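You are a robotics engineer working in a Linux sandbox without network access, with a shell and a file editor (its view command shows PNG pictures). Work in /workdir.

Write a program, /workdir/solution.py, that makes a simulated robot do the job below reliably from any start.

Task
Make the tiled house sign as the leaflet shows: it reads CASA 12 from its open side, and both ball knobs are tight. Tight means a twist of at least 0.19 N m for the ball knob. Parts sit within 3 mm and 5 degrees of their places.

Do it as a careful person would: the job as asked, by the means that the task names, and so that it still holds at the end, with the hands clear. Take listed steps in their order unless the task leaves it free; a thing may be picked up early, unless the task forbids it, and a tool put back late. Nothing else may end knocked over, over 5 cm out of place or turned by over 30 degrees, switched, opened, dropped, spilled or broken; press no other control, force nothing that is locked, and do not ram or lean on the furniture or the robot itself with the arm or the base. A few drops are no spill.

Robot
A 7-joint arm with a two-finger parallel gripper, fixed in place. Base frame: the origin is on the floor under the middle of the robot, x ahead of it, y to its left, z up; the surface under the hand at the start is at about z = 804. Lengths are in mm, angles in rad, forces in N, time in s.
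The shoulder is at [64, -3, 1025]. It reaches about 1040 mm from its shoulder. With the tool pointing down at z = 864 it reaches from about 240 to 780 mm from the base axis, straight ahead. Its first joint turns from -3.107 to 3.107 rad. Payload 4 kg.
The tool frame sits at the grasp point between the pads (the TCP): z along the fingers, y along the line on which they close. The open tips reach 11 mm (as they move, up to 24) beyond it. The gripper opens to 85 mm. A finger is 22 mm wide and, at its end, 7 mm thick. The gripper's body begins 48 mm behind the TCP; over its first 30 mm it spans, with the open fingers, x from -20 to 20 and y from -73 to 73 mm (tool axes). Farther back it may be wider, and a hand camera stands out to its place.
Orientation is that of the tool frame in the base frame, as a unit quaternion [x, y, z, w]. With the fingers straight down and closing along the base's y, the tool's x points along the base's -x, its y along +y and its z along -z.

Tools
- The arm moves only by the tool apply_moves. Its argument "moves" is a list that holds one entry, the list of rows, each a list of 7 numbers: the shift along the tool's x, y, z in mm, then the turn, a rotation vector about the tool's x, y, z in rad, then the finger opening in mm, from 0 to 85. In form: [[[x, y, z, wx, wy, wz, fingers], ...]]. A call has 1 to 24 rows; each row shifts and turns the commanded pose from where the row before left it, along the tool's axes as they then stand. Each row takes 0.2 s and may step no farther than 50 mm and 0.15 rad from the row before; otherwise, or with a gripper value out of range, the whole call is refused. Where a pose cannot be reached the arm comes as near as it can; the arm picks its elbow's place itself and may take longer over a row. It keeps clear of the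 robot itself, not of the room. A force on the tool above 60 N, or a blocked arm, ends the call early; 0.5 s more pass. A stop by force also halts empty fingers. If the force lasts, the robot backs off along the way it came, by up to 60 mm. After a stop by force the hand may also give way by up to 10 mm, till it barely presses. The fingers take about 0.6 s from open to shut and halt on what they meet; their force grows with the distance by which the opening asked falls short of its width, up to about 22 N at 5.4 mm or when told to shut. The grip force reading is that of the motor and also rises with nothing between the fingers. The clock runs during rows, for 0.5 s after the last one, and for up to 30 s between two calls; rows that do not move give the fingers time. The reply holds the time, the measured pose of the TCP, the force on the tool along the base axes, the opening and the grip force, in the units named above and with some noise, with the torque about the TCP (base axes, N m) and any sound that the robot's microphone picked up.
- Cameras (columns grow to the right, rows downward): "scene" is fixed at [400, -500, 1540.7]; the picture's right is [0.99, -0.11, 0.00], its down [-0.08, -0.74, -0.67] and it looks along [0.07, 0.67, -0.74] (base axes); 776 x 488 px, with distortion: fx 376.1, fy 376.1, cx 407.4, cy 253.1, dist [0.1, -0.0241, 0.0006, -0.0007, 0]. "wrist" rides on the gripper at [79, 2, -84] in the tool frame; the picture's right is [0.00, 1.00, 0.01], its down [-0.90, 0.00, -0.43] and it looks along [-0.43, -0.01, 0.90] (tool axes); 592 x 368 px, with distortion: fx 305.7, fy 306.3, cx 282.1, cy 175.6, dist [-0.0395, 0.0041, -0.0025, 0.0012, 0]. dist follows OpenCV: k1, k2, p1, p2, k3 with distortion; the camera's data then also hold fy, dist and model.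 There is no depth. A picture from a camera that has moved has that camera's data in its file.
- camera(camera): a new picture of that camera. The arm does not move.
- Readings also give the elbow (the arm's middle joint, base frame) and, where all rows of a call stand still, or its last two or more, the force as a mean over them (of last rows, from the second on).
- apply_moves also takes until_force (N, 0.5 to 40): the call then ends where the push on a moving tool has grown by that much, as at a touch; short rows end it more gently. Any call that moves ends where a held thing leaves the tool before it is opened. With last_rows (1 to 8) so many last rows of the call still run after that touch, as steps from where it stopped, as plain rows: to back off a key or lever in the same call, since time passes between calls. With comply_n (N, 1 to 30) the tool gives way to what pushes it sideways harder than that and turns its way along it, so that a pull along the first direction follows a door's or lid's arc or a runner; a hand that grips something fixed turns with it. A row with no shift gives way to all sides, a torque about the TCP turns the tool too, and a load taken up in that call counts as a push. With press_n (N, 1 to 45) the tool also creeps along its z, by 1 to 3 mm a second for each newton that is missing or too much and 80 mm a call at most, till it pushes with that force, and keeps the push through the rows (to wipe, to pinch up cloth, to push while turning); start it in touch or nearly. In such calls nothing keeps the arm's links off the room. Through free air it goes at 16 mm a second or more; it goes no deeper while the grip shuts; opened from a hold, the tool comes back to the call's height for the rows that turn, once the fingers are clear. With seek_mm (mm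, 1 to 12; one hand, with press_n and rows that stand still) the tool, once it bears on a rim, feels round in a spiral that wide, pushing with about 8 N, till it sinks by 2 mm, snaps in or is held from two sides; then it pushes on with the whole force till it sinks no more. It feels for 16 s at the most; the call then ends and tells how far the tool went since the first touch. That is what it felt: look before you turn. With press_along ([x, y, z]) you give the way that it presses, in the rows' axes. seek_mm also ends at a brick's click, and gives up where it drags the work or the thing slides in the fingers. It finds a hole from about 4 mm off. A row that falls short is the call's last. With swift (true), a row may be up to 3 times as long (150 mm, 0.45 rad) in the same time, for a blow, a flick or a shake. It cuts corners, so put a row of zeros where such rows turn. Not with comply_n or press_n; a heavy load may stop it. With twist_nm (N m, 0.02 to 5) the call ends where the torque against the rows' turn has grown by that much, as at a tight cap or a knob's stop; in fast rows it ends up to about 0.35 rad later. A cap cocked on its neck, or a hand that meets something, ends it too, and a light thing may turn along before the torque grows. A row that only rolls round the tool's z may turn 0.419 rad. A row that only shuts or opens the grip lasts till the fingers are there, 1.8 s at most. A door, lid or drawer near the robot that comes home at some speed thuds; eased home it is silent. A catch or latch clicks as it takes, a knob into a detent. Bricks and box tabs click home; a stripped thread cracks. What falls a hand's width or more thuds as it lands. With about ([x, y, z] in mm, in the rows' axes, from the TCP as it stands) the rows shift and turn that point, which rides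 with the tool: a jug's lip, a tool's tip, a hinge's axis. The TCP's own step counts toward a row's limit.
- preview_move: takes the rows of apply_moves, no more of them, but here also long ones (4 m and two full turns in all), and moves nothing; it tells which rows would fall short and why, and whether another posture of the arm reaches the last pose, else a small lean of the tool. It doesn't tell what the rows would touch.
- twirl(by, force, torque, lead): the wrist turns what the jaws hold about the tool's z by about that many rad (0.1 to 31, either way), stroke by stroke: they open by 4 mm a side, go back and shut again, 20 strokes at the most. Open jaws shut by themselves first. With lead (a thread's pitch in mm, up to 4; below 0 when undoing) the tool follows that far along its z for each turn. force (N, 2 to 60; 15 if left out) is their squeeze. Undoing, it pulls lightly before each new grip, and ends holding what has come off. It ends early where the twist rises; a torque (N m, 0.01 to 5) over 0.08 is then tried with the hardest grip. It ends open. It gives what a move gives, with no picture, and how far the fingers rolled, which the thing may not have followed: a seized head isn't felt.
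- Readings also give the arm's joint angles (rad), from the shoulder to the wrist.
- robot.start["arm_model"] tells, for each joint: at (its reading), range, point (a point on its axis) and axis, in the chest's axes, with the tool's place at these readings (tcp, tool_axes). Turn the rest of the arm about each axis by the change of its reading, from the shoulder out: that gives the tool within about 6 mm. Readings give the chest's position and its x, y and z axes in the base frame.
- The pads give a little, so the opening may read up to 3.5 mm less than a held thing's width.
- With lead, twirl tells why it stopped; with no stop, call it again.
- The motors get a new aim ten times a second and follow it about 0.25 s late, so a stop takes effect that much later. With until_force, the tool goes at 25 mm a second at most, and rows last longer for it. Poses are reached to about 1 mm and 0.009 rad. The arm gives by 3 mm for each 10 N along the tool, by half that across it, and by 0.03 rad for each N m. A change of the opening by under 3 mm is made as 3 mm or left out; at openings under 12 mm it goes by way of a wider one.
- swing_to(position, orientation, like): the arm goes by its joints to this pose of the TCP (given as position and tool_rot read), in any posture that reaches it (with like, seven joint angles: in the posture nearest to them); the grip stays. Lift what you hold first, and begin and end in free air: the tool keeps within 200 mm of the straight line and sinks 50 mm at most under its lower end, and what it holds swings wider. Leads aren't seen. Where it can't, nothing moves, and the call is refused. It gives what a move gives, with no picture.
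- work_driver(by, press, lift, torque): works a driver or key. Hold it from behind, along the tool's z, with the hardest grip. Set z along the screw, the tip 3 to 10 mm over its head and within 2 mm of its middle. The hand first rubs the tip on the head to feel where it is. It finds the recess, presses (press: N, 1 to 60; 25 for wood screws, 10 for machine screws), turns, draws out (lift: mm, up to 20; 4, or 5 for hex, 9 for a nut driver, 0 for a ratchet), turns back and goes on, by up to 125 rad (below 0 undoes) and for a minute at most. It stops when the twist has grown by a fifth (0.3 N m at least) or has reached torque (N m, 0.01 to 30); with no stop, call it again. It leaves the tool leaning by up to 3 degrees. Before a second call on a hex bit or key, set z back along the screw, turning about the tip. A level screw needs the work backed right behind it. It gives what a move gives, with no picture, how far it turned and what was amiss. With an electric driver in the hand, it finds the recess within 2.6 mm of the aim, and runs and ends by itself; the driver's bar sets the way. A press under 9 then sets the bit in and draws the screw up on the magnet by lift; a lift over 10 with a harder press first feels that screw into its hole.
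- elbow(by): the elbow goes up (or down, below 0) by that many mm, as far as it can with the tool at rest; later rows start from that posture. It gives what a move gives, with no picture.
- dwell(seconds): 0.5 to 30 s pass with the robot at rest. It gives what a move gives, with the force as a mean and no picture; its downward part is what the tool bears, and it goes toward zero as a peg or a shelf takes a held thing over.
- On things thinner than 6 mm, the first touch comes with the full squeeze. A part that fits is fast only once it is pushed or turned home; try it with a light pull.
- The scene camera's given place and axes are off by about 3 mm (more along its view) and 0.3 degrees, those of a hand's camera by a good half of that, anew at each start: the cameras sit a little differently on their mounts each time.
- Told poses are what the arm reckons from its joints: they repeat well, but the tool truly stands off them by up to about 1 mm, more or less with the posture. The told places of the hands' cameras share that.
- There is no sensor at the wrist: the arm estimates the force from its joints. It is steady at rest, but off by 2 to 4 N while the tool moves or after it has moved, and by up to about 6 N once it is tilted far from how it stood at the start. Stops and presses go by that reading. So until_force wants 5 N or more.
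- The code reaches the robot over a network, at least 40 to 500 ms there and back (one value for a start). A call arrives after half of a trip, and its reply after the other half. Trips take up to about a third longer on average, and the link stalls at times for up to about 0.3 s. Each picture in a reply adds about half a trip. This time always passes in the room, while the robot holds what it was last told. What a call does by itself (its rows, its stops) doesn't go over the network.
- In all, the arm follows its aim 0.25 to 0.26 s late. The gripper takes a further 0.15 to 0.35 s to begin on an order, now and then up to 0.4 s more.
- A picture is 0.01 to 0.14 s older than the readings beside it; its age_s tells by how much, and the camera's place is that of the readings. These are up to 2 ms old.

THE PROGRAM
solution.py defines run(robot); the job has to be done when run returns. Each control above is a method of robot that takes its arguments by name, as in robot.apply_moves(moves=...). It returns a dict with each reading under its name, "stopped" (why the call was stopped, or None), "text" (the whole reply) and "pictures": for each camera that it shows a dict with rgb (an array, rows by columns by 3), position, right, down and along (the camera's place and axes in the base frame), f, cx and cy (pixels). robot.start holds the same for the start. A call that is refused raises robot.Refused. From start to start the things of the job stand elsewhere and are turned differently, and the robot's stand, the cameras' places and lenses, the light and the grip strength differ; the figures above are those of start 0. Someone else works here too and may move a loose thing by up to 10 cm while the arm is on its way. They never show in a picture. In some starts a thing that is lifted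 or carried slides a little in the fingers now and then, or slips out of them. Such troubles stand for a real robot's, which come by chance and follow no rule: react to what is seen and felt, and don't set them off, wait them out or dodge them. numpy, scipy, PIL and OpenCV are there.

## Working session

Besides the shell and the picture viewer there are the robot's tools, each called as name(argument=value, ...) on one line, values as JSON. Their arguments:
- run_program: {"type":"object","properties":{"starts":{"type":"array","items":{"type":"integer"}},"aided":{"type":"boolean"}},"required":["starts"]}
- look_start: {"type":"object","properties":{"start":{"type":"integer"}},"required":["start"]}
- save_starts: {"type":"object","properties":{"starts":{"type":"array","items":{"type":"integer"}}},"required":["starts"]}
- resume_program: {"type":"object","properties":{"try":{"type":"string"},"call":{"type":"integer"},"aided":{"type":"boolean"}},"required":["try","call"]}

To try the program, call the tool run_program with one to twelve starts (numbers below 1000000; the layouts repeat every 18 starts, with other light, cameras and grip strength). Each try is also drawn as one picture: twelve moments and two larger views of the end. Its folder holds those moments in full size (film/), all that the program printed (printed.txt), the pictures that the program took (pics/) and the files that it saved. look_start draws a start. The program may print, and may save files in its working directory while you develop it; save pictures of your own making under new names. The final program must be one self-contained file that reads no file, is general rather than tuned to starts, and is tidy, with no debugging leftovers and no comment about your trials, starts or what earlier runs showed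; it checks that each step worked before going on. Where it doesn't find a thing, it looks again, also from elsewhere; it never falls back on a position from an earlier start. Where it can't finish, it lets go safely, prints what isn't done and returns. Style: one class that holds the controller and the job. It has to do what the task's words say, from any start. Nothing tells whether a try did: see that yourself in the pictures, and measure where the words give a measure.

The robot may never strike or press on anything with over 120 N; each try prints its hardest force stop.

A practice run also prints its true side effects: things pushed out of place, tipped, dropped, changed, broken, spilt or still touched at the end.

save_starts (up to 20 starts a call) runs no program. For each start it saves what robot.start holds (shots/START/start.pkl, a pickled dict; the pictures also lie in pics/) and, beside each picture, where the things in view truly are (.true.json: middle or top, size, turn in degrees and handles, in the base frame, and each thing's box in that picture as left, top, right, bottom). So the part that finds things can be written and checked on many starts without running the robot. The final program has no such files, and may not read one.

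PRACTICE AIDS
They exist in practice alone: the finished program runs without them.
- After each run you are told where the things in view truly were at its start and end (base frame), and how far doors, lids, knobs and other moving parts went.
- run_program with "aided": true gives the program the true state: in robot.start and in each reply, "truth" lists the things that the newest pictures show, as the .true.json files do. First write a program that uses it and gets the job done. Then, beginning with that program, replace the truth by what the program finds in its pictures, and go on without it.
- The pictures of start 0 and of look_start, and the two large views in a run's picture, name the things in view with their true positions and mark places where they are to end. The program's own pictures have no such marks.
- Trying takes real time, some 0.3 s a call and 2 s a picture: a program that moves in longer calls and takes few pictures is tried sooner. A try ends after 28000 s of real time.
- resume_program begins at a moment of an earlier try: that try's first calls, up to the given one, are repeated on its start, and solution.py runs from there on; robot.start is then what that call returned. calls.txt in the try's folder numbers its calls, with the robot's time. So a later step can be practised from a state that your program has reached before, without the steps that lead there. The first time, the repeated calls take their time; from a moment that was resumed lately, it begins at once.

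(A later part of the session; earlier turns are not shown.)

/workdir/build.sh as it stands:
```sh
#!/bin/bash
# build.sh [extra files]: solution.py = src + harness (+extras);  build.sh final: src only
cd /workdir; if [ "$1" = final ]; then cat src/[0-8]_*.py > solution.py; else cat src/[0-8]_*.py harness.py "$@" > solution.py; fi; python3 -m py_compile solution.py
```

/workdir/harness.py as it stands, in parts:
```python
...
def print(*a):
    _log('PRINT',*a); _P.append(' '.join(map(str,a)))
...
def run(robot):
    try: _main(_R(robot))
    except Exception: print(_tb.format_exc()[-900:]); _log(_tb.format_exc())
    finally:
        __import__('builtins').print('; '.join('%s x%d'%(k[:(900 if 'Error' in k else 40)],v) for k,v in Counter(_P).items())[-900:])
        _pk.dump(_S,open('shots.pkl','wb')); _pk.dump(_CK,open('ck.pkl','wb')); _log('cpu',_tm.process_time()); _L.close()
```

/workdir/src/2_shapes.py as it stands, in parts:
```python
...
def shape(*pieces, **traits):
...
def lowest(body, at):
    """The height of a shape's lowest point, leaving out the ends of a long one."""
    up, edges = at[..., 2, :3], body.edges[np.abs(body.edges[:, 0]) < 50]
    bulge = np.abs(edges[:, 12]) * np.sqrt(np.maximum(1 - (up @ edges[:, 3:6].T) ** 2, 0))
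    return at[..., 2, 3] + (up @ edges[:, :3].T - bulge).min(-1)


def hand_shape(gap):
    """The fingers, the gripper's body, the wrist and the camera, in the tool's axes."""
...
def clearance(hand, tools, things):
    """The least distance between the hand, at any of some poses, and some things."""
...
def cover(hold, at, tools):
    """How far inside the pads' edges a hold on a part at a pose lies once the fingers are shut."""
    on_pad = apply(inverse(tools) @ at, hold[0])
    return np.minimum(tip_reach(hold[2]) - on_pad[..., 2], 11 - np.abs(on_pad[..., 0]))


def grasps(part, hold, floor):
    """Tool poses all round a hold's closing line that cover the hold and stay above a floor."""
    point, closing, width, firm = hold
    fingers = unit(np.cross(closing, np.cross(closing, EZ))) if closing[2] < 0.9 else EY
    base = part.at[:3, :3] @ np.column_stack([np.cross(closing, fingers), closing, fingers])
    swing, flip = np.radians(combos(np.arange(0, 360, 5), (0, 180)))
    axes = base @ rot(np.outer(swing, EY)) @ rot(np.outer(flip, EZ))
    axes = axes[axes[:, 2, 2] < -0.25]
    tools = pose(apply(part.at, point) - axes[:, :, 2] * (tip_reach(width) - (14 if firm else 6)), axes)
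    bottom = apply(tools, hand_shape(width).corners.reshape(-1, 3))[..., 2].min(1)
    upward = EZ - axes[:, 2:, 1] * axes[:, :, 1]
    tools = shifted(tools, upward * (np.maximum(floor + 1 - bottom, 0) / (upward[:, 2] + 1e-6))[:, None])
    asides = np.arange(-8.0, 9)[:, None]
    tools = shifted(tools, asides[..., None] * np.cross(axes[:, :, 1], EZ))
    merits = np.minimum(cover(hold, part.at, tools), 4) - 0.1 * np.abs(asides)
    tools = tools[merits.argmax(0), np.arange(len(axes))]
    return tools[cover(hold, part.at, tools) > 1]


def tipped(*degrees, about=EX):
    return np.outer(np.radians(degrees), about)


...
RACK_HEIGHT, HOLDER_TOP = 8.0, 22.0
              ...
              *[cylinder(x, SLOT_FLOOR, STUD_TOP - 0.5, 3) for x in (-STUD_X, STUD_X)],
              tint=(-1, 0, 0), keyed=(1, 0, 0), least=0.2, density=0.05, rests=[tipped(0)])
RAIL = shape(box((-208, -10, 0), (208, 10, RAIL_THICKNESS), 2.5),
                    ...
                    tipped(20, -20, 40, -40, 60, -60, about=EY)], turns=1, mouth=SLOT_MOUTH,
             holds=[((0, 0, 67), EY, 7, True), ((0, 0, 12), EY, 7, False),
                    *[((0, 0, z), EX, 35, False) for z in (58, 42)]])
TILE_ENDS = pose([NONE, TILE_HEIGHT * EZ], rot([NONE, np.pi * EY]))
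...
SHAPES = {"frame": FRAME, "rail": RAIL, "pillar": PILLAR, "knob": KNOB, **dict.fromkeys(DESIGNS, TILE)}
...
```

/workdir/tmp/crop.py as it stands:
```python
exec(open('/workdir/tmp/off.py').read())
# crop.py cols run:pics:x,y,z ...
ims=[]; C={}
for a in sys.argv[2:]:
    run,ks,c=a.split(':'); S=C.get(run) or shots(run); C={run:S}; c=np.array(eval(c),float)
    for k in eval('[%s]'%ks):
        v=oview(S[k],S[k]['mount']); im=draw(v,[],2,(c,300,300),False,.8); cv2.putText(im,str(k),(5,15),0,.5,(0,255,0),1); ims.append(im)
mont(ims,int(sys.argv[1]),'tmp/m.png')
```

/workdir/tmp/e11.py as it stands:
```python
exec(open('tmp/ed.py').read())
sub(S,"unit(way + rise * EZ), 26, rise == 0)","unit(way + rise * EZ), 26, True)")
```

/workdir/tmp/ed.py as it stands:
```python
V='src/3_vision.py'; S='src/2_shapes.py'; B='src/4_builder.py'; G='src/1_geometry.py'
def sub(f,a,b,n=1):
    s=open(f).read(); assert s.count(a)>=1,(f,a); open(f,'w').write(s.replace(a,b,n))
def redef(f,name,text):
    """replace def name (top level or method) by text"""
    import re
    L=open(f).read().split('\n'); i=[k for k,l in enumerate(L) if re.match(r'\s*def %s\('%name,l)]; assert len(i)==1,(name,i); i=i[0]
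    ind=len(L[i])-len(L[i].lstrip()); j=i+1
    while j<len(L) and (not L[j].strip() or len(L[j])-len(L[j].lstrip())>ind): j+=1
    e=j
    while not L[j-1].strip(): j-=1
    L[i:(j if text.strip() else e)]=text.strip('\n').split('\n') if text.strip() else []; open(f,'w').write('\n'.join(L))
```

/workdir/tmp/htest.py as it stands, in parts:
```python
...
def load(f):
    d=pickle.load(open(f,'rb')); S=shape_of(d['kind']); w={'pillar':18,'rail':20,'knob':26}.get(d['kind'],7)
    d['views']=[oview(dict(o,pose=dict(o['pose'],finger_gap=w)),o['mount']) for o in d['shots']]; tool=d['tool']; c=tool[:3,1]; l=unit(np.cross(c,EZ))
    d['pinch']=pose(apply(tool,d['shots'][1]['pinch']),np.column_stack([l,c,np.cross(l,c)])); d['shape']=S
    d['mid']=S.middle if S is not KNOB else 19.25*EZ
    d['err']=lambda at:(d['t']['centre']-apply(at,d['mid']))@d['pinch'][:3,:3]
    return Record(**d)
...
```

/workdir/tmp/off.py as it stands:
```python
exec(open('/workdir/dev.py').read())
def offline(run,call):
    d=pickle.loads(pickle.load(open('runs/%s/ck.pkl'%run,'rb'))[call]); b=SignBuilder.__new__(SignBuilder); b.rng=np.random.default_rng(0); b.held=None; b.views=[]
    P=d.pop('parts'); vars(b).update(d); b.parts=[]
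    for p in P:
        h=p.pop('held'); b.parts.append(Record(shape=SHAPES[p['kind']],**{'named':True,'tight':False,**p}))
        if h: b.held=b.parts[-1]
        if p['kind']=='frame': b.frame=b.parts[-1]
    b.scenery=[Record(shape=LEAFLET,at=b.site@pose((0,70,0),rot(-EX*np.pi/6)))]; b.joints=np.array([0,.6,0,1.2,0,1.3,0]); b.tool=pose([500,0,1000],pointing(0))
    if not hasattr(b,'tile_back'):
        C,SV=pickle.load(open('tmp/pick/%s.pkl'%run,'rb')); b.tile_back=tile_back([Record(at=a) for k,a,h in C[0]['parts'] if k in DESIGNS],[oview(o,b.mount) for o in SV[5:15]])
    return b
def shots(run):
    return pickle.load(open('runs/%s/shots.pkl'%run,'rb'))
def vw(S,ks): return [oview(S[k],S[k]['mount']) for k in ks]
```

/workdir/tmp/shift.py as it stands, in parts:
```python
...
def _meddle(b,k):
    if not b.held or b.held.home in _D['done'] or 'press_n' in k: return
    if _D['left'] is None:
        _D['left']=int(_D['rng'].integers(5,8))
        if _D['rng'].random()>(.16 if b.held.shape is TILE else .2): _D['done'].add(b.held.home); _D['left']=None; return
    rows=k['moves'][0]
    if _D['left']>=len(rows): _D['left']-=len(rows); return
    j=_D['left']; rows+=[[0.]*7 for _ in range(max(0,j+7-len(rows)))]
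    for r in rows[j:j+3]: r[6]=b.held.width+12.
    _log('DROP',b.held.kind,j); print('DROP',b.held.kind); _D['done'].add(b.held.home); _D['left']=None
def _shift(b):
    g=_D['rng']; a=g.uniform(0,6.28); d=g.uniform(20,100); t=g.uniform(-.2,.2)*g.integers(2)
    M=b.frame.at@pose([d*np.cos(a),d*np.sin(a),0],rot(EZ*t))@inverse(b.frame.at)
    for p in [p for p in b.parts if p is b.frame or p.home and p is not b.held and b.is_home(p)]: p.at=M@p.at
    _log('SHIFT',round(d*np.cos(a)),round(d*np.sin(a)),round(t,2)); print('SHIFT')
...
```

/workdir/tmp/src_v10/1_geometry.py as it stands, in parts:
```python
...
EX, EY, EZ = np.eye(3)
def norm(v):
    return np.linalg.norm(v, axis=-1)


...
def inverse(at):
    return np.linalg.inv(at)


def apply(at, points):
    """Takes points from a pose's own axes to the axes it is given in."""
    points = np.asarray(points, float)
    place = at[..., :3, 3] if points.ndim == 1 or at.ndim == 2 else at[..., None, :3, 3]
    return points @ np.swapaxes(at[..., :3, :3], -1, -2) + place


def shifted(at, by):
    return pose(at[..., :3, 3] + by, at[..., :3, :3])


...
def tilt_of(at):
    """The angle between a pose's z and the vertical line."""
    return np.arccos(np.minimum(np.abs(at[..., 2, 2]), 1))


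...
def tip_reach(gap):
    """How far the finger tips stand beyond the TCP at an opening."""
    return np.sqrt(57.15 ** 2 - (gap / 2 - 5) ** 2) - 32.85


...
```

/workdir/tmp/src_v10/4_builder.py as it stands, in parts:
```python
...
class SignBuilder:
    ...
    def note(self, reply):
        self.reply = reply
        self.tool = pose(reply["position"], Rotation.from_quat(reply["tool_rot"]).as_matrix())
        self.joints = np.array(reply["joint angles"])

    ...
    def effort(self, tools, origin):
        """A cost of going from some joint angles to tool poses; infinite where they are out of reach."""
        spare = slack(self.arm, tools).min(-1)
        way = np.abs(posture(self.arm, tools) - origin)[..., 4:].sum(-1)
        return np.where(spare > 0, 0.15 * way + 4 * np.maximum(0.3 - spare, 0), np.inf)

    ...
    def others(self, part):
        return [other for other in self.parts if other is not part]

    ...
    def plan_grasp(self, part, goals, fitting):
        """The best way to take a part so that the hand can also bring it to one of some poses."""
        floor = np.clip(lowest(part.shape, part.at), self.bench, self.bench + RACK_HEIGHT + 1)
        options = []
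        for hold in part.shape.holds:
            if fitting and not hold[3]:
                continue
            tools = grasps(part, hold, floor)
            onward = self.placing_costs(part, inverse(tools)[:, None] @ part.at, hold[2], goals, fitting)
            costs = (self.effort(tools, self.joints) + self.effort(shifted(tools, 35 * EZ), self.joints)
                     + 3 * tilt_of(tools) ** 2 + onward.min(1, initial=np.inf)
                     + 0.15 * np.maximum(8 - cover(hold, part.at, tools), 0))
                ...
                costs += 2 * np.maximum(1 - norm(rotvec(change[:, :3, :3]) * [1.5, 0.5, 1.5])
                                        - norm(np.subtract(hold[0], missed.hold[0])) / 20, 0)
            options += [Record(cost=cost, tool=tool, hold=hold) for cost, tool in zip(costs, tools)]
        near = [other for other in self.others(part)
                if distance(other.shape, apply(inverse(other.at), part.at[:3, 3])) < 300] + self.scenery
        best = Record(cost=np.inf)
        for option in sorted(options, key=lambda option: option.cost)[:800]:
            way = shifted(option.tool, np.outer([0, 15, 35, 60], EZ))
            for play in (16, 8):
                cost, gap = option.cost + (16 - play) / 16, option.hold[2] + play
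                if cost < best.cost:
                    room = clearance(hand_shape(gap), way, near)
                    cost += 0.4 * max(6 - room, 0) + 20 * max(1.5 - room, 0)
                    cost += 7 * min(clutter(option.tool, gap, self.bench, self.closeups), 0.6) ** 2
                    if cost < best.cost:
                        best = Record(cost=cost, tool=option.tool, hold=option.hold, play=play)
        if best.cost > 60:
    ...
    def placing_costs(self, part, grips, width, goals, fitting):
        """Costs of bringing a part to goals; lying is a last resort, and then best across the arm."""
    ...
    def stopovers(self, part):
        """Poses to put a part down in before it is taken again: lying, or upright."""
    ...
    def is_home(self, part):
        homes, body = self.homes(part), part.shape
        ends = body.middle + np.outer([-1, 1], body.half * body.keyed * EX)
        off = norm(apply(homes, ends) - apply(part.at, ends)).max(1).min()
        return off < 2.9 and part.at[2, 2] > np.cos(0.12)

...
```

run_program(starts=[39,44,48,50,52,56], aided=true)

```text
start 39: the program ran to its end; ended at 1828 s after 889 calls; force stops 0; side effects: none; picture: runs/035_start39/film.png
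truly, at the start (base frame, mm): sign frame middle [533.0, 135.0, 849.0], turned -83.0 degrees; letter s tile middle [532.0, -290.0, 845.0], turned -84.0 degrees; lemon tile middle [393.0, 448.0, 845.0], turned 79.0 degrees; number one tile middle [503.0, -148.0, 845.0], turned 84.0 degrees; letter a tile middle [466.0, 447.0, 845.0], turned -85.0 degrees; flower tile middle [422.0, 526.0, 845.0], turned -84.0 degrees; pillar middle [331.0, 481.0, 845.0], turned 38.0 degrees; letter a tile middle [416.0, -169.0, 845.0], turned -86.0 degrees; number two tile middle [500.0, 533.0, 845.0], turned -92.0 degrees; lemon tile middle [460.0, 399.0, 845.0], turned 72.0 degrees; letter c tile middle [511.0, -248.0, 845.0], turned -95.0 degrees; pillar middle [362.0, -187.0, 845.0], turned 108.0 degrees; top rail middle [374.0, 110.0, 838.0], turned -93.0 degrees; ball knob middle [295.0, 369.0, 814.0], turned -108.0 degrees; ball knob middle [449.0, -301.0, 820.0], turned 96.0 degrees; rail rest middle [379.0, 125.0, 808.0], turned -86.0 degrees
truly, at the end (base frame, mm): sign frame middle [531.0, 134.0, 849.0], turned -83.0 degrees; letter s tile middle [525.0, 173.0, 843.0], turned -83.0 degrees; lemon tile middle [551.0, -21.0, 843.0], turned -83.0 degrees; number one tile middle [540.0, 56.0, 843.0], turned -83.0 degrees; letter a tile middle [521.0, 211.0, 843.0], turned -83.0 degrees; flower tile middle [535.0, 95.0, 843.0], turned -83.0 degrees; pillar middle [506.0, 329.0, 843.0], turned -149.0 degrees; letter a tile middle [530.0, 134.0, 843.0], turned -83.0 degrees; number two tile middle [546.0, 18.0, 843.0], turned -83.0 degrees; lemon tile middle [511.0, 289.0, 843.0], turned -83.0 degrees; letter c tile middle [516.0, 250.0, 843.0], turned -83.0 degrees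; pillar middle [556.0, -60.0, 843.0], turned -178.0 degrees; top rail middle [530.0, 133.0, 903.0], turned -83.0 degrees; ball knob middle [506.0, 328.0, 906.0], turned 150.0 degrees; ball knob middle [555.0, -60.0, 906.0], turned 76.0 degrees; sign leaflet middle [683.0, 154.0, 932.0], turned -83.0 degrees
truly, parts that move: calculator four key slides from 0 (shut) to 2 (open) mm: -0 at the start, -0 to -0 on the way, -0 at the end
SHIFT x3; A: the frame has been moved x1; DROP flower x1; flower: the part slipped out of the fing x1; flower: it is no longer where it was x1; pillar: the frame has been moved x1; DROP rail x1; rail: the part slipped out of the finger x1; rail: it is no longer where it was x1; rail: it is not under the hand x1; DROP knob x1; knob: the part slipped out of the finger x1; knob: it is no longer where it was x1

start 44: the program ran to its end; ended at 3237 s after 1683 calls; force stops 0; side effects: none; picture: runs/035_start44/film.png
truly, at the start (base frame, mm): sign frame middle [592.0, -49.0, 855.0], turned -99.0 degrees; letter s tile middle [537.0, 326.0, 850.0], turned -77.0 degrees; lemon tile middle [628.0, 351.0, 850.0], turned -79.0 degrees; number one tile middle [545.0, -340.0, 850.0], turned 83.0 degrees; letter a tile middle [532.0, -482.0, 850.0], turned -99.0 degrees; flower tile middle [513.0, 369.0, 850.0], turned -64.0 degrees; pillar middle [437.0, 345.0, 851.0], turned -83.0 degrees; letter a tile middle [524.0, -393.0, 850.0], turned -106.0 degrees; number two tile middle [648.0, 279.0, 850.0], turned 108.0 degrees; lemon tile middle [442.0, -320.0, 850.0], turned 73.0 degrees; letter c tile middle [584.0, 404.0, 850.0], turned -84.0 degrees; pillar middle [396.0, -330.0, 851.0], turned 9.0 degrees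; top rail middle [445.0, -16.0, 838.0], turned -109.0 degrees; ball knob middle [580.0, 267.0, 825.0], turned -14.0 degrees; ball knob middle [452.0, -460.0, 825.0], turned -18.0 degrees; rail rest middle [422.0, -15.0, 814.0], turned -83.0 degrees
truly, at the end (base frame, mm): sign frame middle [593.0, -49.0, 855.0], turned -98.0 degrees; letter s tile middle [536.0, 326.0, 850.0], turned -74.0 degrees; lemon tile middle [616.0, 105.0, 848.0], turned -98.0 degrees; number one tile middle [582.0, -126.0, 848.0], turned -98.0 degrees; letter a tile middle [534.0, -480.0, 850.0], turned -100.0 degrees; flower tile middle [587.0, -88.0, 848.0], turned -98.0 degrees; pillar middle [622.0, 144.0, 849.0], turned -112.0 degrees; letter a tile middle [402.0, 207.0, 842.0], turned -136.0 degrees; number two tile middle [576.0, -165.0, 848.0], turned -98.0 degrees; lemon tile middle [570.0, -204.0, 848.0], turned -98.0 degrees; letter c tile middle [610.0, 67.0, 848.0], turned -98.0 degrees; pillar middle [565.0, -243.0, 849.0], turned 72.0 degrees; top rail middle [593.0, -48.0, 908.0], turned -99.0 degrees; ball knob middle [622.0, 145.0, 911.0], turned 82.0 degrees; ball knob middle [564.0, -243.0, 911.0], turned 165.0 degrees; right tile rack middle [454.0, -390.0, 820.0], turned -99.0 degrees
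SHIFT x3; DROP A x1; A: the part slipped out of the fingers x1; A: it is no longer where it was x1; A: the fingers did not get hold of it x2; A: it did not go in x20; FAILED A x2; S: it did not go in x12; FAILED S x1; DROP flower x1; flower: the part slipped out of the fing x1; flower: it is no longer where it was x1; flower: the frame has been moved x1; DROP lemon x1; lemon: the part slipped out of the finge x1; lemon: it is no longer where it was x1; pillar: the frame has been moved x1

start 48: the program ran to its end; ended at 3104 s after 1516 calls; force stops 0; side effects: none; picture: runs/035_start48/film.png
truly, at the start (base frame, mm): sign frame middle [516.0, -104.0, 860.0], turned -97.0 degrees; letter s tile middle [449.0, -492.0, 855.0], turned 83.0 degrees; lemon tile middle [410.0, -355.0, 855.0], turned -95.0 degrees; number one tile middle [486.0, -363.0, 855.0], turned 80.0 degrees; letter a tile middle [521.0, 285.0, 855.0], turned 81.0 degrees; flower tile middle [486.0, -430.0, 855.0], turned 94.0 degrees; pillar middle [385.0, 320.0, 856.0], turned -176.0 degrees; letter a tile middle [456.0, 277.0, 855.0], turned 81.0 degrees; number two tile middle [547.0, 327.0, 855.0], turned -99.0 degrees; lemon tile middle [448.0, 350.0, 855.0], turned -109.0 degrees; letter c tile middle [504.0, 211.0, 855.0], turned -85.0 degrees; pillar middle [320.0, -355.0, 856.0], turned -44.0 degrees; top rail middle [383.0, -91.0, 849.0], turned -96.0 degrees; ball knob middle [332.0, 368.0, 822.0], turned 148.0 degrees; ball knob middle [426.0, -410.0, 830.0], turned -140.0 degrees; rail rest middle [383.0, -91.0, 819.0], turned -96.0 degrees
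truly, at the end (base frame, mm): sign frame middle [516.0, -104.0, 860.0], turned -96.0 degrees; letter s tile middle [521.0, -65.0, 853.0], turned -96.0 degrees; lemon tile middle [410.0, -355.0, 855.0], turned -95.0 degrees; number one tile middle [526.0, -317.0, 818.0], turned 160.0 degrees; letter a tile middle [525.0, -27.0, 853.0], turned -96.0 degrees; flower tile middle [512.0, -143.0, 853.0], turned -96.0 degrees; pillar middle [385.0, 320.0, 856.0], turned -176.0 degrees; letter a tile middle [517.0, -104.0, 853.0], turned -96.0 degrees; number two tile middle [503.0, -221.0, 853.0], turned -96.0 degrees; lemon tile middle [534.0, 51.0, 853.0], turned -96.0 degrees; letter c tile middle [529.0, 12.0, 853.0], turned -96.0 degrees; pillar middle [320.0, -355.0, 856.0], turned -44.0 degrees; top rail middle [383.0, -91.0, 849.0], turned -96.0 degrees; ball knob middle [332.0, 368.0, 822.0], turned 148.0 degrees; ball knob middle [426.0, -410.0, 830.0], turned -140.0 degrees; sign leaflet middle [679.0, -97.0, 943.0], turned -96.0 degrees
truly, parts that move: calculator clear key slides from 0 (shut) to 2 (open) mm: -0 at the start, -0 to -0 on the way, -0 at the end
DROP lemon x1; lemon: the part slipped out of the finge x1; lemon: it is no longer where it was x1; SHIFT x2; DROP A x1; A: the part slipped out of the fingers x1; A: it is no longer where it was x1; A: the frame has been moved x1; DROP 1 x1; 1: the part slipped out of the fingers x1; 1: it is no longer where it was x1; 1: the hand cannot get at it x14; FAILED 1 x1; 2: it is no longer where it was x7; 2: it is not under the hand x1; 2: the fingers did not get hold of it x7; 2: what was taken for it cannot be picke x1; FAILED 2 x1

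start 50: the program ran to its end; ended at 3690 s after 1878 calls; force stops 0; side effects: none; picture: runs/035_start50/film.png
truly, at the start (base frame, mm): sign frame middle [532.0, -64.0, 844.0], turned -91.0 degrees; letter s tile middle [499.0, -421.0, 839.0], turned -90.0 degrees; lemon tile middle [542.0, 282.0, 839.0], turned 85.0 degrees; number one tile middle [412.0, -332.0, 839.0], turned -106.0 degrees; letter a tile middle [425.0, 413.0, 839.0], turned 96.0 degrees; flower tile middle [528.0, -463.0, 839.0], turned -84.0 degrees; pillar middle [347.0, 358.0, 840.0], turned -135.0 degrees; letter a tile middle [544.0, 336.0, 839.0], turned 110.0 degrees; number two tile middle [495.0, -354.0, 839.0], turned -109.0 degrees; lemon tile middle [520.0, 408.0, 839.0], turned 95.0 degrees; letter c tile middle [429.0, 355.0, 839.0], turned 87.0 degrees; pillar middle [345.0, -359.0, 840.0], turned -83.0 degrees; top rail middle [370.0, -66.0, 833.0], turned 95.0 degrees; ball knob middle [467.0, 228.0, 807.0], turned 127.0 degrees; ball knob middle [352.0, -485.0, 815.0], turned 79.0 degrees; left tile rack middle [444.0, 338.0, 809.0], turned -87.0 degrees
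truly, at the end (base frame, mm): sign frame middle [534.0, -64.0, 844.0], turned -91.0 degrees; letter s tile middle [499.0, -421.0, 839.0], turned -89.0 degrees; lemon tile middle [538.0, 92.0, 837.0], turned -91.0 degrees; number one tile middle [412.0, -332.0, 839.0], turned -106.0 degrees; letter a tile middle [428.0, 412.0, 839.0], turned 95.0 degrees; flower tile middle [529.0, -461.0, 839.0], turned -83.0 degrees; pillar middle [347.0, 358.0, 840.0], turned -135.0 degrees; letter a tile middle [548.0, 333.0, 839.0], turned 109.0 degrees; number two tile middle [495.0, -354.0, 839.0], turned -109.0 degrees; lemon tile middle [520.0, 409.0, 839.0], turned 95.0 degrees; letter c tile middle [430.0, 352.0, 839.0], turned 86.0 degrees; pillar middle [345.0, -359.0, 840.0], turned -83.0 degrees; top rail middle [370.0, -66.0, 833.0], turned 95.0 degrees; ball knob middle [467.0, 228.0, 807.0], turned 127.0 degrees; ball knob middle [352.0, -485.0, 815.0], turned 79.0 degrees; right tile rack middle [432.0, -399.0, 809.0], turned -93.0 degrees
truly, parts that move: calculator four key slides from 0 (shut) to 2 (open) mm: -0 at the start, -0 to -0 on the way, -0 at the end
SHIFT x1; C: it did not go in x12; FAILED C x1; A: it did not go in x24; FAILED A x2; S: it did not go in x12; FAILED S x1; flower: it did not go in x12; FAILED flower x1

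start 52: the program ran to its end; ended at 1892 s after 871 calls; force stops 0; side effects: none; picture: runs/035_start52/film.png
truly, at the start (base frame, mm): sign frame middle [662.0, -21.0, 845.0], turned -91.0 degrees; letter s tile middle [581.0, 337.0, 840.0], turned -65.0 degrees; lemon tile middle [590.0, -426.0, 840.0], turned -94.0 degrees; number one tile middle [656.0, 434.0, 840.0], turned -67.0 degrees; letter a tile middle [661.0, 350.0, 840.0], turned 113.0 degrees; flower tile middle [610.0, -371.0, 840.0], turned 85.0 degrees; pillar middle [502.0, 379.0, 841.0], turned 126.0 degrees; letter a tile middle [599.0, -325.0, 840.0], turned 82.0 degrees; number two tile middle [536.0, -298.0, 840.0], turned -94.0 degrees; lemon tile middle [668.0, 295.0, 840.0], turned 86.0 degrees; letter c tile middle [616.0, 413.0, 840.0], turned 88.0 degrees; pillar middle [435.0, -335.0, 841.0], turned -5.0 degrees; top rail middle [496.0, -7.0, 834.0], turned 78.0 degrees; ball knob middle [589.0, 285.0, 815.0], turned -156.0 degrees; ball knob middle [553.0, -422.0, 815.0], turned 172.0 degrees; left tile rack middle [602.0, 354.0, 810.0], turned -83.0 degrees
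truly, at the end (base frame, mm): sign frame middle [661.0, -21.0, 845.0], turned -90.0 degrees; letter s tile middle [662.0, 17.0, 838.0], turned -91.0 degrees; lemon tile middle [660.0, -178.0, 838.0], turned -90.0 degrees; number one tile middle [660.0, -100.0, 838.0], turned -90.0 degrees; letter a tile middle [661.0, -22.0, 838.0], turned -90.0 degrees; flower tile middle [661.0, -61.0, 838.0], turned -90.0 degrees; pillar middle [662.0, 174.0, 839.0], turned 111.0 degrees; letter a tile middle [662.0, 56.0, 838.0], turned -90.0 degrees; number two tile middle [660.0, -139.0, 838.0], turned -90.0 degrees; lemon tile middle [663.0, 135.0, 838.0], turned -90.0 degrees; letter c tile middle [662.0, 96.0, 838.0], turned -90.0 degrees; pillar middle [660.0, -218.0, 839.0], turned 122.0 degrees; top rail middle [662.0, -21.0, 898.0], turned 89.0 degrees; ball knob middle [663.0, 175.0, 901.0], turned 70.0 degrees; ball knob middle [660.0, -217.0, 901.0], turned -154.0 degrees; right tile rack middle [530.0, -363.0, 810.0], turned -95.0 degrees
truly, parts that move: calculator one key slides from 0 (shut) to 2 (open) mm: -0 at the start, -0 to -0 on the way, -0 at the end; calculator clear key slides from 0 (shut) to 2 (open) mm: -0 at the start, -0 to -0 on the way, -0 at the end
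DROP C x1; C: the part slipped out of the fingers x1; C: it is no longer where it was x1; SHIFT x3; A: the frame has been moved x1; DROP 1 x1; 1: the part slipped out of the fingers x1; 1: it is no longer where it was x1; DROP pillar x1; pillar: the part slipped out of the fing x1; pillar: it is no longer where it was x1; pillar: the frame has been moved x1; DROP knob x1; knob: the part slipped out of the finger x1; knob: it is no longer where it was x1

start 56: the program ran to its end; ended at 1627 s after 799 calls; force stops 0; side effects: none; picture: runs/035_start56/film.png
truly, at the start (base frame, mm): sign frame middle [654.0, 73.0, 849.0], turned 85.0 degrees; letter s tile middle [618.0, 373.0, 844.0], turned 87.0 degrees; lemon tile middle [533.0, -231.0, 844.0], turned -81.0 degrees; number one tile middle [634.0, -182.0, 844.0], turned -97.0 degrees; letter a tile middle [630.0, -255.0, 844.0], turned -82.0 degrees; flower tile middle [525.0, 421.0, 844.0], turned 94.0 degrees; pillar middle [471.0, 506.0, 845.0], turned 5.0 degrees; letter a tile middle [530.0, 507.0, 844.0], turned 91.0 degrees; number two tile middle [626.0, 504.0, 844.0], turned 87.0 degrees; lemon tile middle [624.0, -310.0, 844.0], turned 84.0 degrees; letter c tile middle [602.0, 426.0, 844.0], turned -114.0 degrees; pillar middle [453.0, -253.0, 845.0], turned -131.0 degrees; top rail middle [463.0, 86.0, 838.0], turned 98.0 degrees; ball knob middle [534.0, 343.0, 813.0], turned -157.0 degrees; ball knob middle [407.0, -288.0, 811.0], turned 153.0 degrees; rail rest middle [454.0, 93.0, 808.0], turned -87.0 degrees
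truly, at the end (base frame, mm): sign frame middle [653.0, 73.0, 849.0], turned 85.0 degrees; letter s tile middle [650.0, 35.0, 842.0], turned 85.0 degrees; lemon tile middle [641.0, -82.0, 842.0], turned 85.0 degrees; number one tile middle [660.0, 151.0, 842.0], turned 85.0 degrees; letter a tile middle [647.0, -4.0, 842.0], turned 85.0 degrees; flower tile middle [657.0, 112.0, 842.0], turned 85.0 degrees; pillar middle [669.0, 269.0, 843.0], turned -71.0 degrees; letter a tile middle [654.0, 73.0, 842.0], turned 85.0 degrees; number two tile middle [663.0, 190.0, 842.0], turned 85.0 degrees; lemon tile middle [666.0, 229.0, 842.0], turned 85.0 degrees; letter c tile middle [644.0, -43.0, 842.0], turned 85.0 degrees; pillar middle [637.0, -122.0, 843.0], turned -111.0 degrees; top rail middle [653.0, 73.0, 902.0], turned 85.0 degrees; ball knob middle [670.0, 269.0, 905.0], turned 25.0 degrees; ball knob middle [637.0, -122.0, 905.0], turned -127.0 degrees; sign leaflet middle [816.0, 88.0, 931.0], turned -92.0 degrees
SHIFT x3; DROP lemon x1; lemon: the part slipped out of the finge x1; lemon: it is no longer where it was x1; lemon: the frame has been moved x1; rail: the frame is nowhere to be seen x1; rail: the frame has been moved x1; DROP knob x1; knob: the part slipped out of the finger x1; knob: it is no longer where it was x1
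```

```bash
cd /workdir && for s in 39 44 48 50 52 56; do echo "== $s"; grep -A1 "SHIFT\|still_there frame\|seek frame" runs/035_start$s/log.txt | grep "^SHIFT\|fit frame\|< seek" | awk '/SHIFT/{printf "\n%s: ",$0;next} /seek/{printf "SEEK%s ",$5;next} {printf "%s ",$3}' | cut -c1-170; echo; done; echo; grep -h -A1 "still_there frame" runs/03[012]*/log.txt runs/02[89]*/log.txt | grep "fit frame" | awk '{print $3}' | sort -n | tr '\n' ' ' | cut -c1-100; echo;  grep -h -A1 "    hand " runs/03[012]*/log.txt | grep "fit frame" | awk '{print $3}' | sort -n | tr '\n' ' ' | cut -c1-100; echo; grep -h -A1 "    hand " runs/035_start50/log.txt | grep "fit frame" | awk '{print $3}' | tr '\n' ' ' | cut -c1-100; python3 tmp/story.py 035_start48 'work_on 1' 4 170;  python3 tmp/story.py 035_start48 'work_on 2' 5 170
```

```text
== 39
SEEKnp.float64(0.99), 
SHIFT 27 57 0.14: 0.19 SEEKnp.float64(1.03), 
SHIFT 32 48 -0.11: 0.17 SEEKnp.float64(0.99), 0.83 
SHIFT 58 55 -0.0: 0.23 SEEKnp.float64(1.03), 0.86 0.76 

== 44
SEEKnp.float64(0.96), 
SHIFT -21 2 -0.0: 0.59 0.60 0.60 0.59 0.60 0.59 0.60 0.59 0.60 0.61 0.60 0.60 0.60 0.60 0.60 0.59 0.60 0.60 0.61 0.60 0.61 0.62 0.61 0.59 0.59 0.60 0.60 0.61 0.60 0.60 0.
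SHIFT 2 -54 -0.01: 0.08 SEEKnp.float64(1.04), 
SHIFT 66 44 0.0: 0.22 SEEKnp.float64(0.89), 

== 48
SEEKnp.float64(0.92), 
SHIFT -11 55 -0.18: 0.14 SEEKnp.float64(0.89), 
SHIFT 29 -7 0.0: 0.67 

== 50
SEEKnp.float64(0.89), 
SHIFT -28 -5 -0.0: 0.61 0.61 0.54 0.53 0.54 0.52 0.62 0.55 0.54 0.62 0.62 0.54 0.62 0.62 0.54 0.62 0.54 0.53 0.63 0.54 0.54 0.62 0.53 0.57 0.62 0.65 0.65 0.62 0.62 0.59 0

== 52
SEEKnp.float64(0.94), 
SHIFT 63 72 0.03: 0.14 SEEKnp.float64(1.08), 
SHIFT 25 5 -0.12: 0.11 SEEKnp.float64(0.94), 0.85 
SHIFT -56 -41 0.14: 0.11 SEEKnp.float64(0.73), 

== 56
SEEKnp.float64(0.97), 
SHIFT 77 -22 -0.0: 0.21 SEEKnp.float64(1.05), 
SHIFT 71 -21 -0.19: 0.18 SEEKnp.float64(0.89), 0.81 0.85 
SHIFT 15 22 -0.07: 0.11 SEEKnp.float64(0.64), 0.11 SEEKnp.float64(0.77), 0.81 


0.15 0.15 0.31 0.31 0.32 0.33 0.35 0.37 0.37 0.37 0.39 0.71 0.75 0.76 0.78 0.79 0.79 0.80 0.80 0.80 

0.53 0.58 0.60 0.62 0.62 0.65 0.65 0.66 0.67 0.67 0.68 0.69 0.69 0.70 0.70 0.70 0.71 0.71 0.71 0.72 

0.85 0.52 0.53 0.55 0.56 0.55 0.54 0.54 0.54 0.56 0.56 0.56 0.56 0.59 0.59 0.60 0.60 0.61 0.61 0.60 
 p62. findT 486,-362,818 t0 plan((1.3),16,t5) p63. insert DROP !PRINT DROP 1 !ped out of the fingers
 {one 526,-317,818 t91} p64. S1,(1.08),[513,-352,819],89 findF !no longer where it was
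 p67. findT 513,-352,818 t88 ! hand cannot get at it
 p69. findT 513,-352,819 t89 ! hand cannot get at it
 p95. findT 544,327,816 t0 plan((1.5),16,t5) p98. insert p99. !PRINT SHIFT
 {two 503,-221,853 t0} p101. S2,(0.76),[547,-216,828],36)] findF !no longer where it was
 p107. findT 539,-217,826 t30 plan((5.1),8,t34) p109. ! is not under the hand
 p110. findT 537,-220,825 t29 plan((6.3),8,t29) p112. !did not get hold of it
 p113. findT 536,-221,826 t29 plan((6.3),8,t30) p115. !did not get hold of it
```

```bash
cd /workdir && python3 tmp/crop.py 3 035_start48:65,67,68:526,-317,818 >/dev/null; cat tmp/p2.py
```

```text
exec(open('/workdir/tmp/off.py').read())
for a in sys.argv[1:]:
    run,k,kind=a.split(':'); k=int(k); S=shots(run); ck=pickle.load(open('runs/%s/ck.pkl'%run,'rb')); b=offline(run,min(ck)); b.views=vw(S,range(5,15)); b.closeups=vw(S,[k,k+1]); b.note(S[k+1]['pose'])
    b.parts=[Record(kind=n,at=at,shape=SHAPES[n],home=None,misses=[],tries=1) for n,at,h in S[k+2]['parts']]; p=max([p for p in b.parts if p.kind==kind],key=lambda p:tilt_of(p.at)); p.home=(0,0,6)
    G=b.stopovers(p)
    try: plan=b.plan_grasp(p,G[:48],False)
    except RuntimeError as e: print(a,e); continue
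    p.grip=inverse(plan.tool)@p.at; p.width=plan.hold[2]; b.held=p; b.joints=posture(b.arm,plan.tool); g=b.best_goal(G,False)
    print(a,'cost %.1f tilt %.0f cover %.1f'%(plan.cost,np.degrees(tilt_of(plan.tool)),cover(plan.hold,p.at,plan.tool)),'h %.1f'%(lowest(p.shape,p.at)-b.bench),'from',p.at[:3,3].round(),p.at[:3,2].round(1),'to',g[:3,3].round(),g[:3,2].round(1))
```

View /workdir/tmp/m.png

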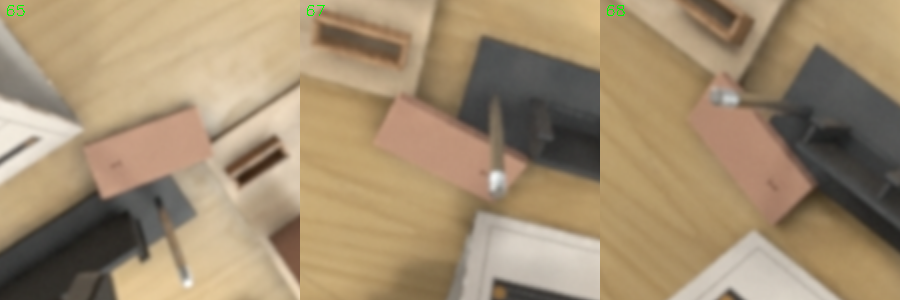

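```bash
cd /workdir && cat > tmp/e12.py <<'EOF'
exec(open('tmp/ed.py').read())
sub(S,'''             holds=[((0, 0, 67), EY, 7, True), ((0, 0, 12), EY, 7, False),
                    *[((0, 0, z), EX, 35, False) for z in (58, 42)]])''','''             holds=[((0, 0, 67), EY, 7, True), *[((0, 0, z), EY, 7, False) for z in (38, 12)],
                    *[((0, 0, z), EX, 35, False) for z in (58, 42, 15)], ((0, 0, 37.5), EZ, 75, False)])''')
sub(S,'''least=0.2, density=0.05, rests=[tipped(0)])''','''least=0.2, density=0.05, rests=[tipped(0)], shown=0.7)''')
sub(B,'''            for play in (16, 8):''','''            for play in (min(16, 85 - option.hold[2]), 8):''')
EOF
python3 tmp/e12.py; ./build.sh; OMP_NUM_THREADS=1 python3 tmp/p2.py 035_start48:67:1 029_start25:50:1; ls tmp/fall | head -30 | tr '\n' ' '; python3 tmp/story.py 029_start20 'work_on A' 4 150
```

```text
035_start48:67:1 cost 46.8 tilt 10 cover 3.8 h -2.0 from [ 513. -352.  819.] [ 0.3  0.9 -0. ] to [295. -36. 825.] [ 0.1  1.  -0. ]
029_start25:50:1 the hand cannot get at it
027_start19_066_1.pkl 027_start19_081_1.pkl 027_start19_086_2.pkl 027_start19_102_lemon.pkl 027_start19_110_lemon.pkl 027_start19_137_pillar.pkl 027_start22_017_A.pkl 027_start22_017_S.pkl 027_start22_031_C.pkl 027_start22_031_S.pkl 027_start22_031_pillar.pkl 027_start22_043_lemon.pkl 027_start22_055_lemon.pkl 027_start22_149_flower.pkl 027_start22_218_pillar.pkl 027_start22_240_pillar.pkl 027_start28_017_lemon.pkl 027_start28_031_C.pkl 027_start28_070_A.pkl 027_start28_129_2.pkl 027_start33_017_1.pkl 027_start33_017_lemon.pkl 027_start33_048_S.pkl  p30. findT 629,-255,806 t0 plan((1.3),16,t0) p31. insert DROP !ped out of the fingers
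 {a 607,-255,818 t90} p32. findF !no longer where it was
 p39. findT 530,505,806 t0 plan((1.2),16,t5) p40. insert p41.
 {a 647,-4,842 t0} p43. findT 646,-4,805 t0
```

```bash
cd /workdir && cat > tmp/p3.py <<'EOF'
exec(open('/workdir/tmp/off.py').read())
for a in sys.argv[1:]:
    run,k,kind=a.split(':'); k=int(k); S=shots(run); ck=pickle.load(open('runs/%s/ck.pkl'%run,'rb')); b=offline(run,min(ck)); b.views=vw(S,range(5,15)); b.closeups=vw(S,[k,k+1]); b.note(S[k+1]['pose'])
    b.parts=[Record(kind=n,at=at,shape=SHAPES[n],home=None,misses=[],tries=1) for n,at,h in S[k+2]['parts']]; p=max([p for p in b.parts if p.kind==kind],key=lambda p:tilt_of(p.at)); p.home=(0,0,6)
    G=b.stopovers(p)[:48]; print(a,p.at[:3,:3].round(2).tolist(),lowest(p.shape,p.at)-b.bench)
    for h in p.shape.holds:
        T=grasps(p,h,b.bench)
        if not len(T): print(h[0],h[2],'none'); continue
        on=b.placing_costs(p,inverse(T)[:,None]@p.at,h[2],G,False).min(1)+b.effort(T,b.joints)
        R=[]
        for t,c in zip(T,on):
            if np.isfinite(c):
                r=[(clearance(hand_shape(h[2]+8),shifted(t,np.outer([0,15,35,60],EZ)),[o]),getattr(o,'kind','leaflet')) for o in b.others(p)+b.scenery]
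                R.append((round(min(r)[0],1),min(r)[1],round(np.degrees(tilt_of(t))),round(c,1)))
        print(h[0],h[2],len(T),len(R),[tuple(map(str,x)) for x in sorted(R)[-2:]])
EOF
OMP_NUM_THREADS=1 python3 tmp/p3.py 035_start48:67:1 029_start25:50:1
```

```text
035_start48:67:1 [[-0.91, 0.24, 0.35], [0.34, -0.06, 0.94], [0.25, 0.97, -0.03]] -2.024556134771615
(0, 0, 67) 7 none
(0, 0, 38) 7 none
(0, 0, 12) 7 none
(0, 0, 58) 35 none
(0, 0, 42) 35 none
(0, 0, 15) 35 none
(0, 0, 37.5) 75 46 20 [('-0.1', 'leaflet', '5', '11.2'), ('-0.1', 'leaflet', '10', '10.8')]
029_start25:50:1 [[-0.29, 0.01, -0.96], [-0.96, -0.0, 0.29], [-0.0, 1.0, 0.01]] -2.185884613564326
(0, 0, 67) 7 none
(0, 0, 38) 7 none
(0, 0, 12) 7 none
(0, 0, 58) 35 none
(0, 0, 42) 35 none
(0, 0, 15) 35 none
(0, 0, 37.5) 75 none
```

```bash
cd /workdir && cat > tmp/e13.py <<'EOF'
exec(open('tmp/ed.py').read())
sub(S,'''    """How far inside the pads' edges a hold on a part at a pose lies once the fingers are shut."""
    on_pad = apply(inverse(tools) @ at, hold[0])
    return np.minimum(tip_reach(hold[2]) - on_pad[..., 2], 11 - np.abs(on_pad[..., 0]))
''','''    """How far inside the shut pads' edges a hold lies; a passing hold needs less of them."""
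    point, _, width, firm = hold
    on_pad = apply(inverse(tools) @ at, point)
    return np.minimum(tip_reach(width) - on_pad[..., 2], 11 - np.abs(on_pad[..., 0])) + (0 if firm else 1)
''')
sub(S,"np.minimum(cover(hold, part.at, tools), 4)","np.minimum(cover(hold, part.at, tools), 5)")
sub(B,'''        floor = np.clip(lowest(part.shape, part.at), self.bench, self.bench + RACK_HEIGHT + 1)
''','''        part.at = shifted(part.at, max(self.bench - lowest(part.shape, part.at), 0) * EZ)
        floor = min(lowest(part.shape, part.at), self.bench + RACK_HEIGHT + 1)
''')
EOF
python3 tmp/e13.py; ./build.sh; OMP_NUM_THREADS=1 python3 tmp/p2.py 035_start48:67:1 029_start25:50:1; python3 tmp/story.py 035_start44 'work_on A' 5 150; python3 tmp/story.py 035_start44 'work_on flower' 5 150; python3 tmp/story.py 035_start39 'work_on rail' 6 150
```

```text
035_start48:67:1 cost 12.9 tilt 17 cover 2.8 h 0.0 from [ 513. -352.  821.] [ 0.3  0.9 -0. ] to [295. -36. 825.] [ 0.1  1.  -0. ]
029_start25:50:1 cost 11.5 tilt 1 cover 4.0 h 0.0 from [ 566. -168.  802.] [-1.   0.3  0. ] to [500.  90. 806.] [-0.2  1.   0. ]
 p25. findT 523,-393,813 t0 plan((1.2),16,t0) p26. insert DROP !PRINT DROP A !ped out of the fingers
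 {a 470,-386,816 t90} p27. Slemon,(0.79),[470,-327,831],88)] SA,(1.16),[433,-386,817],89 findF !no longer where it was
 p30. findT 508,-386,816 t89 plan((14.1),16,t6) p32. !did not get hold of it
 p33. findT 507,-386,816 t89 plan((13.4),16,t6) p35. !did not get hold of it
 p36. findT 507,-384,816 t89 plan((14.5),8,t30) p38. set_down
 {a 534,-480,850 t0} {a 402,207,842 t0} p224. findT 512,368,813 t0 plan((1.3),16,t0) p225. insert DROP !PRINT DROP flower !ped out of the fingers !PRI
 p226. Sflower,(1.25),[512,368,813],0 Sflower,(1.21),[512,368,888],0 Sflower,(1.18),[512,368,813],0 findF !no longer where it was
 p229. findT 512,368,813 t0 plan((1.2),16,t0) p230. insert p231. Sframe,(1.04),[593,-49,805],0 !e frame has been moved
 insert p238.
 {flower 587,-88,848 t0} p240. findT 586,-88,811 t0
 p108. findT 373,109,818 t1 plan((2.6),16,t1) p111. insert DROP !PRINT DROP rail !ped out of the fingers
 {top rail 355,109,831 t3} p112. Srail,(1.01),[356,110,811],3 findF !no longer where it was
 p117. findT 354,110,811 t3 plan((1.9),16,t3) p120. insert p121. STOP#654 {top rail 530,134,903 t0} p123.
 p126. findT 530,133,881 t1 plan((1.1),16,t1) p129. ! is not under the hand
 p130. findT 530,133,882 t0
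```

```bash
cd /workdir && awk '/PIC 121/{f=1} f{print} /PIC 130/{exit}' runs/035_start39/log.txt | grep -v "^> still\|^< still\|PIC" | grep "fit\|until\|press\|^[<>!]" | cut -c1-150 | sed "s/'press_along.*}//"; grep -h "#654 " runs/035_start39/log.txt | cut -c200-600; for f in runs/03[012]*/log.txt; do grep -h "^< find" $f | awk '{gsub(/[\[\]]/," "); if ($NF>80 && $NF<84) printf "(%s %s %s) ", $(NF-2),$(NF-1),$NF}'; done
```

```text
  #647 1117.4 apply 1 {'until_force': 18.0} [531.2, 135.5, 950.6] F [0.1, -0.9, -2.9] Mz -0.06 gap 19.9 q3,7 0.112 1.379
    fit rail 0.74 [ 0.    0.28 -0.  ] [ 3.3 -0.  -2.9]
    fit frame 0.71 [-0.32  0.62  0.03] [-0.   0.  -1.2]
  #651 1121.4 apply 5 {'until_force': 6.0} [530.2, 135.0, 925.7] F [-0.6, 0.6, -3.0] Mz 0.11 gap 19.9 q3,7 0.106 1.374
  #652 1124.8 apply 14 {'until_force': 6.0} [530.2, 134.6, 911.0] F [1.2, 0.6, -1.6] Mz 0.07 gap 19.9 q3,7 0.101 1.375 stopped in row 14: the force on
  #653 1126.2 apply 4 {'until_force': 6.0} [530.2, 134.7, 910.9] F [0.3, 1.3, -2.6] Mz 0.04 gap 19.9 q3,7 0.101 1.374 stopped in row 3: the force on t
  #654 1134.5 apply 2 {'press_n': 4.0, 'seek_mm': 3.0,  [530.2, 134.9, 9
> release call 654
> find_frame_again call 656
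    fit frame 0.76 [-0.56 -0.77  0.24] [ 0.3 -0.7 -0.6]
> work_on rail (0, 0, 82.5) call 666
> find rail call 666
    fit rail 0.70 [ 0.23  0.09 -0.17] [-0.1 -0.4  2.6]
    fit rail 0.70 [-0.36 -0.3  -0.17] [-0.  -0.4  1.3]
    fit rail 0.33 [ 1.8  -0.13 -0.68] [-0.3  0.1 10.6]
    fit rail 0.38 [ 1.87  1.71 -0.71] [-0.1  0.1 -7.2]
    fit rail 0.18 [1.46 1.39 0.22] [ -0.1   0.1 -14.2]
    fit rail 0.70 [ 0.3   0.14 -0.09] [-11.5 -14.    8.7]
< find 1.0s True [530.67 133.07 881.87] tilt 1.0 in frame [ 0.48 -0.06 82.45]
> pick rail   call 675
> plan_grasp rail   call 675
< plan_grasp 0.0s (np.float64(1.1), 16, 'tilt', 1)
  #677 1165.0 apply 3 {'until_force': 18.0} [530.1, 133.0, 930.8] F [0.3, 1.3, 1.2] Mz 0.15 gap 36.0 q3,7 0.049 1.447
    fit rail 0.33 [ 0.2   0.52 -0.08] [ -0.    0.2 -12.2]
! pick RuntimeError('it is not under the hand') 
! work_on RuntimeError('it is not under the hand') 
> work_on rail (0, 0, 82.5) call 680
> find rail call 680
098 1.356 mean force: [-0.35, 1.55, 0.01] the tool went since the first touch: [0.0, 0.2, -2.7] stopped in row 2: it sank and bears again, or is held from two sides; the commanded pose is now the measured one
(-0.24 -0.18 82.58) (-0.62 0.45 82.85) (-0.7 0.11 82.85) (-0.67 -0.05 82.39) (0.06 0.06 82.86) (-1.4 0.53 81.67) (0.6 -0.5 82.34) (-1.01 -0.35 82.5) (-0.32 -0.68 82.83) (0.5 0.53 82.75) (0.7 0.05 82.3) (0.61 -0.6 82.45) (-0.12 -0.66 83.51) (0.95 -0.69 83.04) (-0.3 0.23 82.49) (0.67 0.18 82.27) (-0.44 -0.79 82.72) (-0.74 -0.45 83.04) 
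```

```bash
cd /workdir && cat > tmp/e14.py <<'EOF'
exec(open('tmp/ed.py').read())
sub(B,'''        ends = body.middle + np.outer([-1, 1], body.half * body.keyed * EX)
        off = norm(apply(homes, ends) - apply(part.at, ends)).max(1).min()
''','''        marks = body.middle + np.outer([-0.6, 0.6], body.half * body.keyed * EX)
        off = norm(apply(homes, marks) - apply(part.at, marks)).max(1).min()
''')
EOF
python3 tmp/e14.py; cat > tmp/g3.py <<'EOF'
# margins of the final checks in natural runs
import glob,re,sys,numpy as np
from collections import defaultdict
D=defaultdict(list)
for f in sorted(glob.glob(sys.argv[1])):
    home=None
    for l in open(f):
        m=re.match(r'> work_on (\S+) \((\S+), (\S+), (\S+)\)',l)
        if m: kind=m.group(1) if m.group(1) in('rail','knob','pillar') else 'tile'; home=np.array([float(x) for x in m.groups()[1:]])
        m=re.match(r'< find .*True .*tilt (\S+) in frame \[(.*)\]',l)
        if m:
            d=np.array([float(x) for x in m.group(2).split()])-home
            if np.linalg.norm(d)<15: D[kind].append([*d,float(m.group(1))])
for k,v in D.items(): v=np.array(v); print(k,len(v),v.min(0).round(1),v.max(0).round(1))
EOF
python3 tmp/g3.py 'runs/03[012]*/log.txt'; ./build.sh tmp/shift.py && OMP_NUM_THREADS=1 timeout 500 python3 tmp/smoke.py 13 job; cp -r src tmp/src_v11
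```

```text
tile 162 [-0.6 -0.9 -0.1  0. ] [1.  0.8 0.  0. ]
pillar 36 [-1.2 -0.9 -0.   0. ] [1.5 1.2 0.  0. ]
rail 18 [-1.4 -0.8 -0.8  0.2] [1.  0.5 1.  0.9]
knob 35 [-1.5 -1.2 -0.5  0. ] [0.8 0.8 1.  2.5]
DROP C x1; SHIFT x3; DROP knob x1
```

```bash
cd /workdir && sed -i 's/(.16 if b.held.shape is TILE else .2)/(.28 if b.held.shape is TILE else .4)/; s/^    when=.*/    when={int(g.integers(0,11)):0}/; s/a=g.uniform(0,6.28); d=g.uniform(20,100); t=g.uniform(-.2,.2)\*g.integers(2)/a=np.pi*g.integers(2)+g.uniform(-.1,.1); d=g.choice([20,28,55,62,95]); t=0/' tmp/shift.py && sed -i "s/'; '.join('%s x%d'%(k\[:(900 if 'Error' in k else 40)\],v) for k,v in Counter(_P).items())/'; '.join('%s x%d'%(k[:(900 if 'Error' in k else 30)],v) for k,v in Counter(_P).items() if v>1 or not any(p.startswith('DROP') for p in _P) or not('slipped' in k or 'no longer' in k))/" harness.py && ./build.sh tmp/shift.py && OMP_NUM_THREADS=1 timeout 500 python3 tmp/smoke.py 13 job
```

```text
DROP C x1; DROP A x1; DROP S x1; SHIFT x1; DROP rail x1
```

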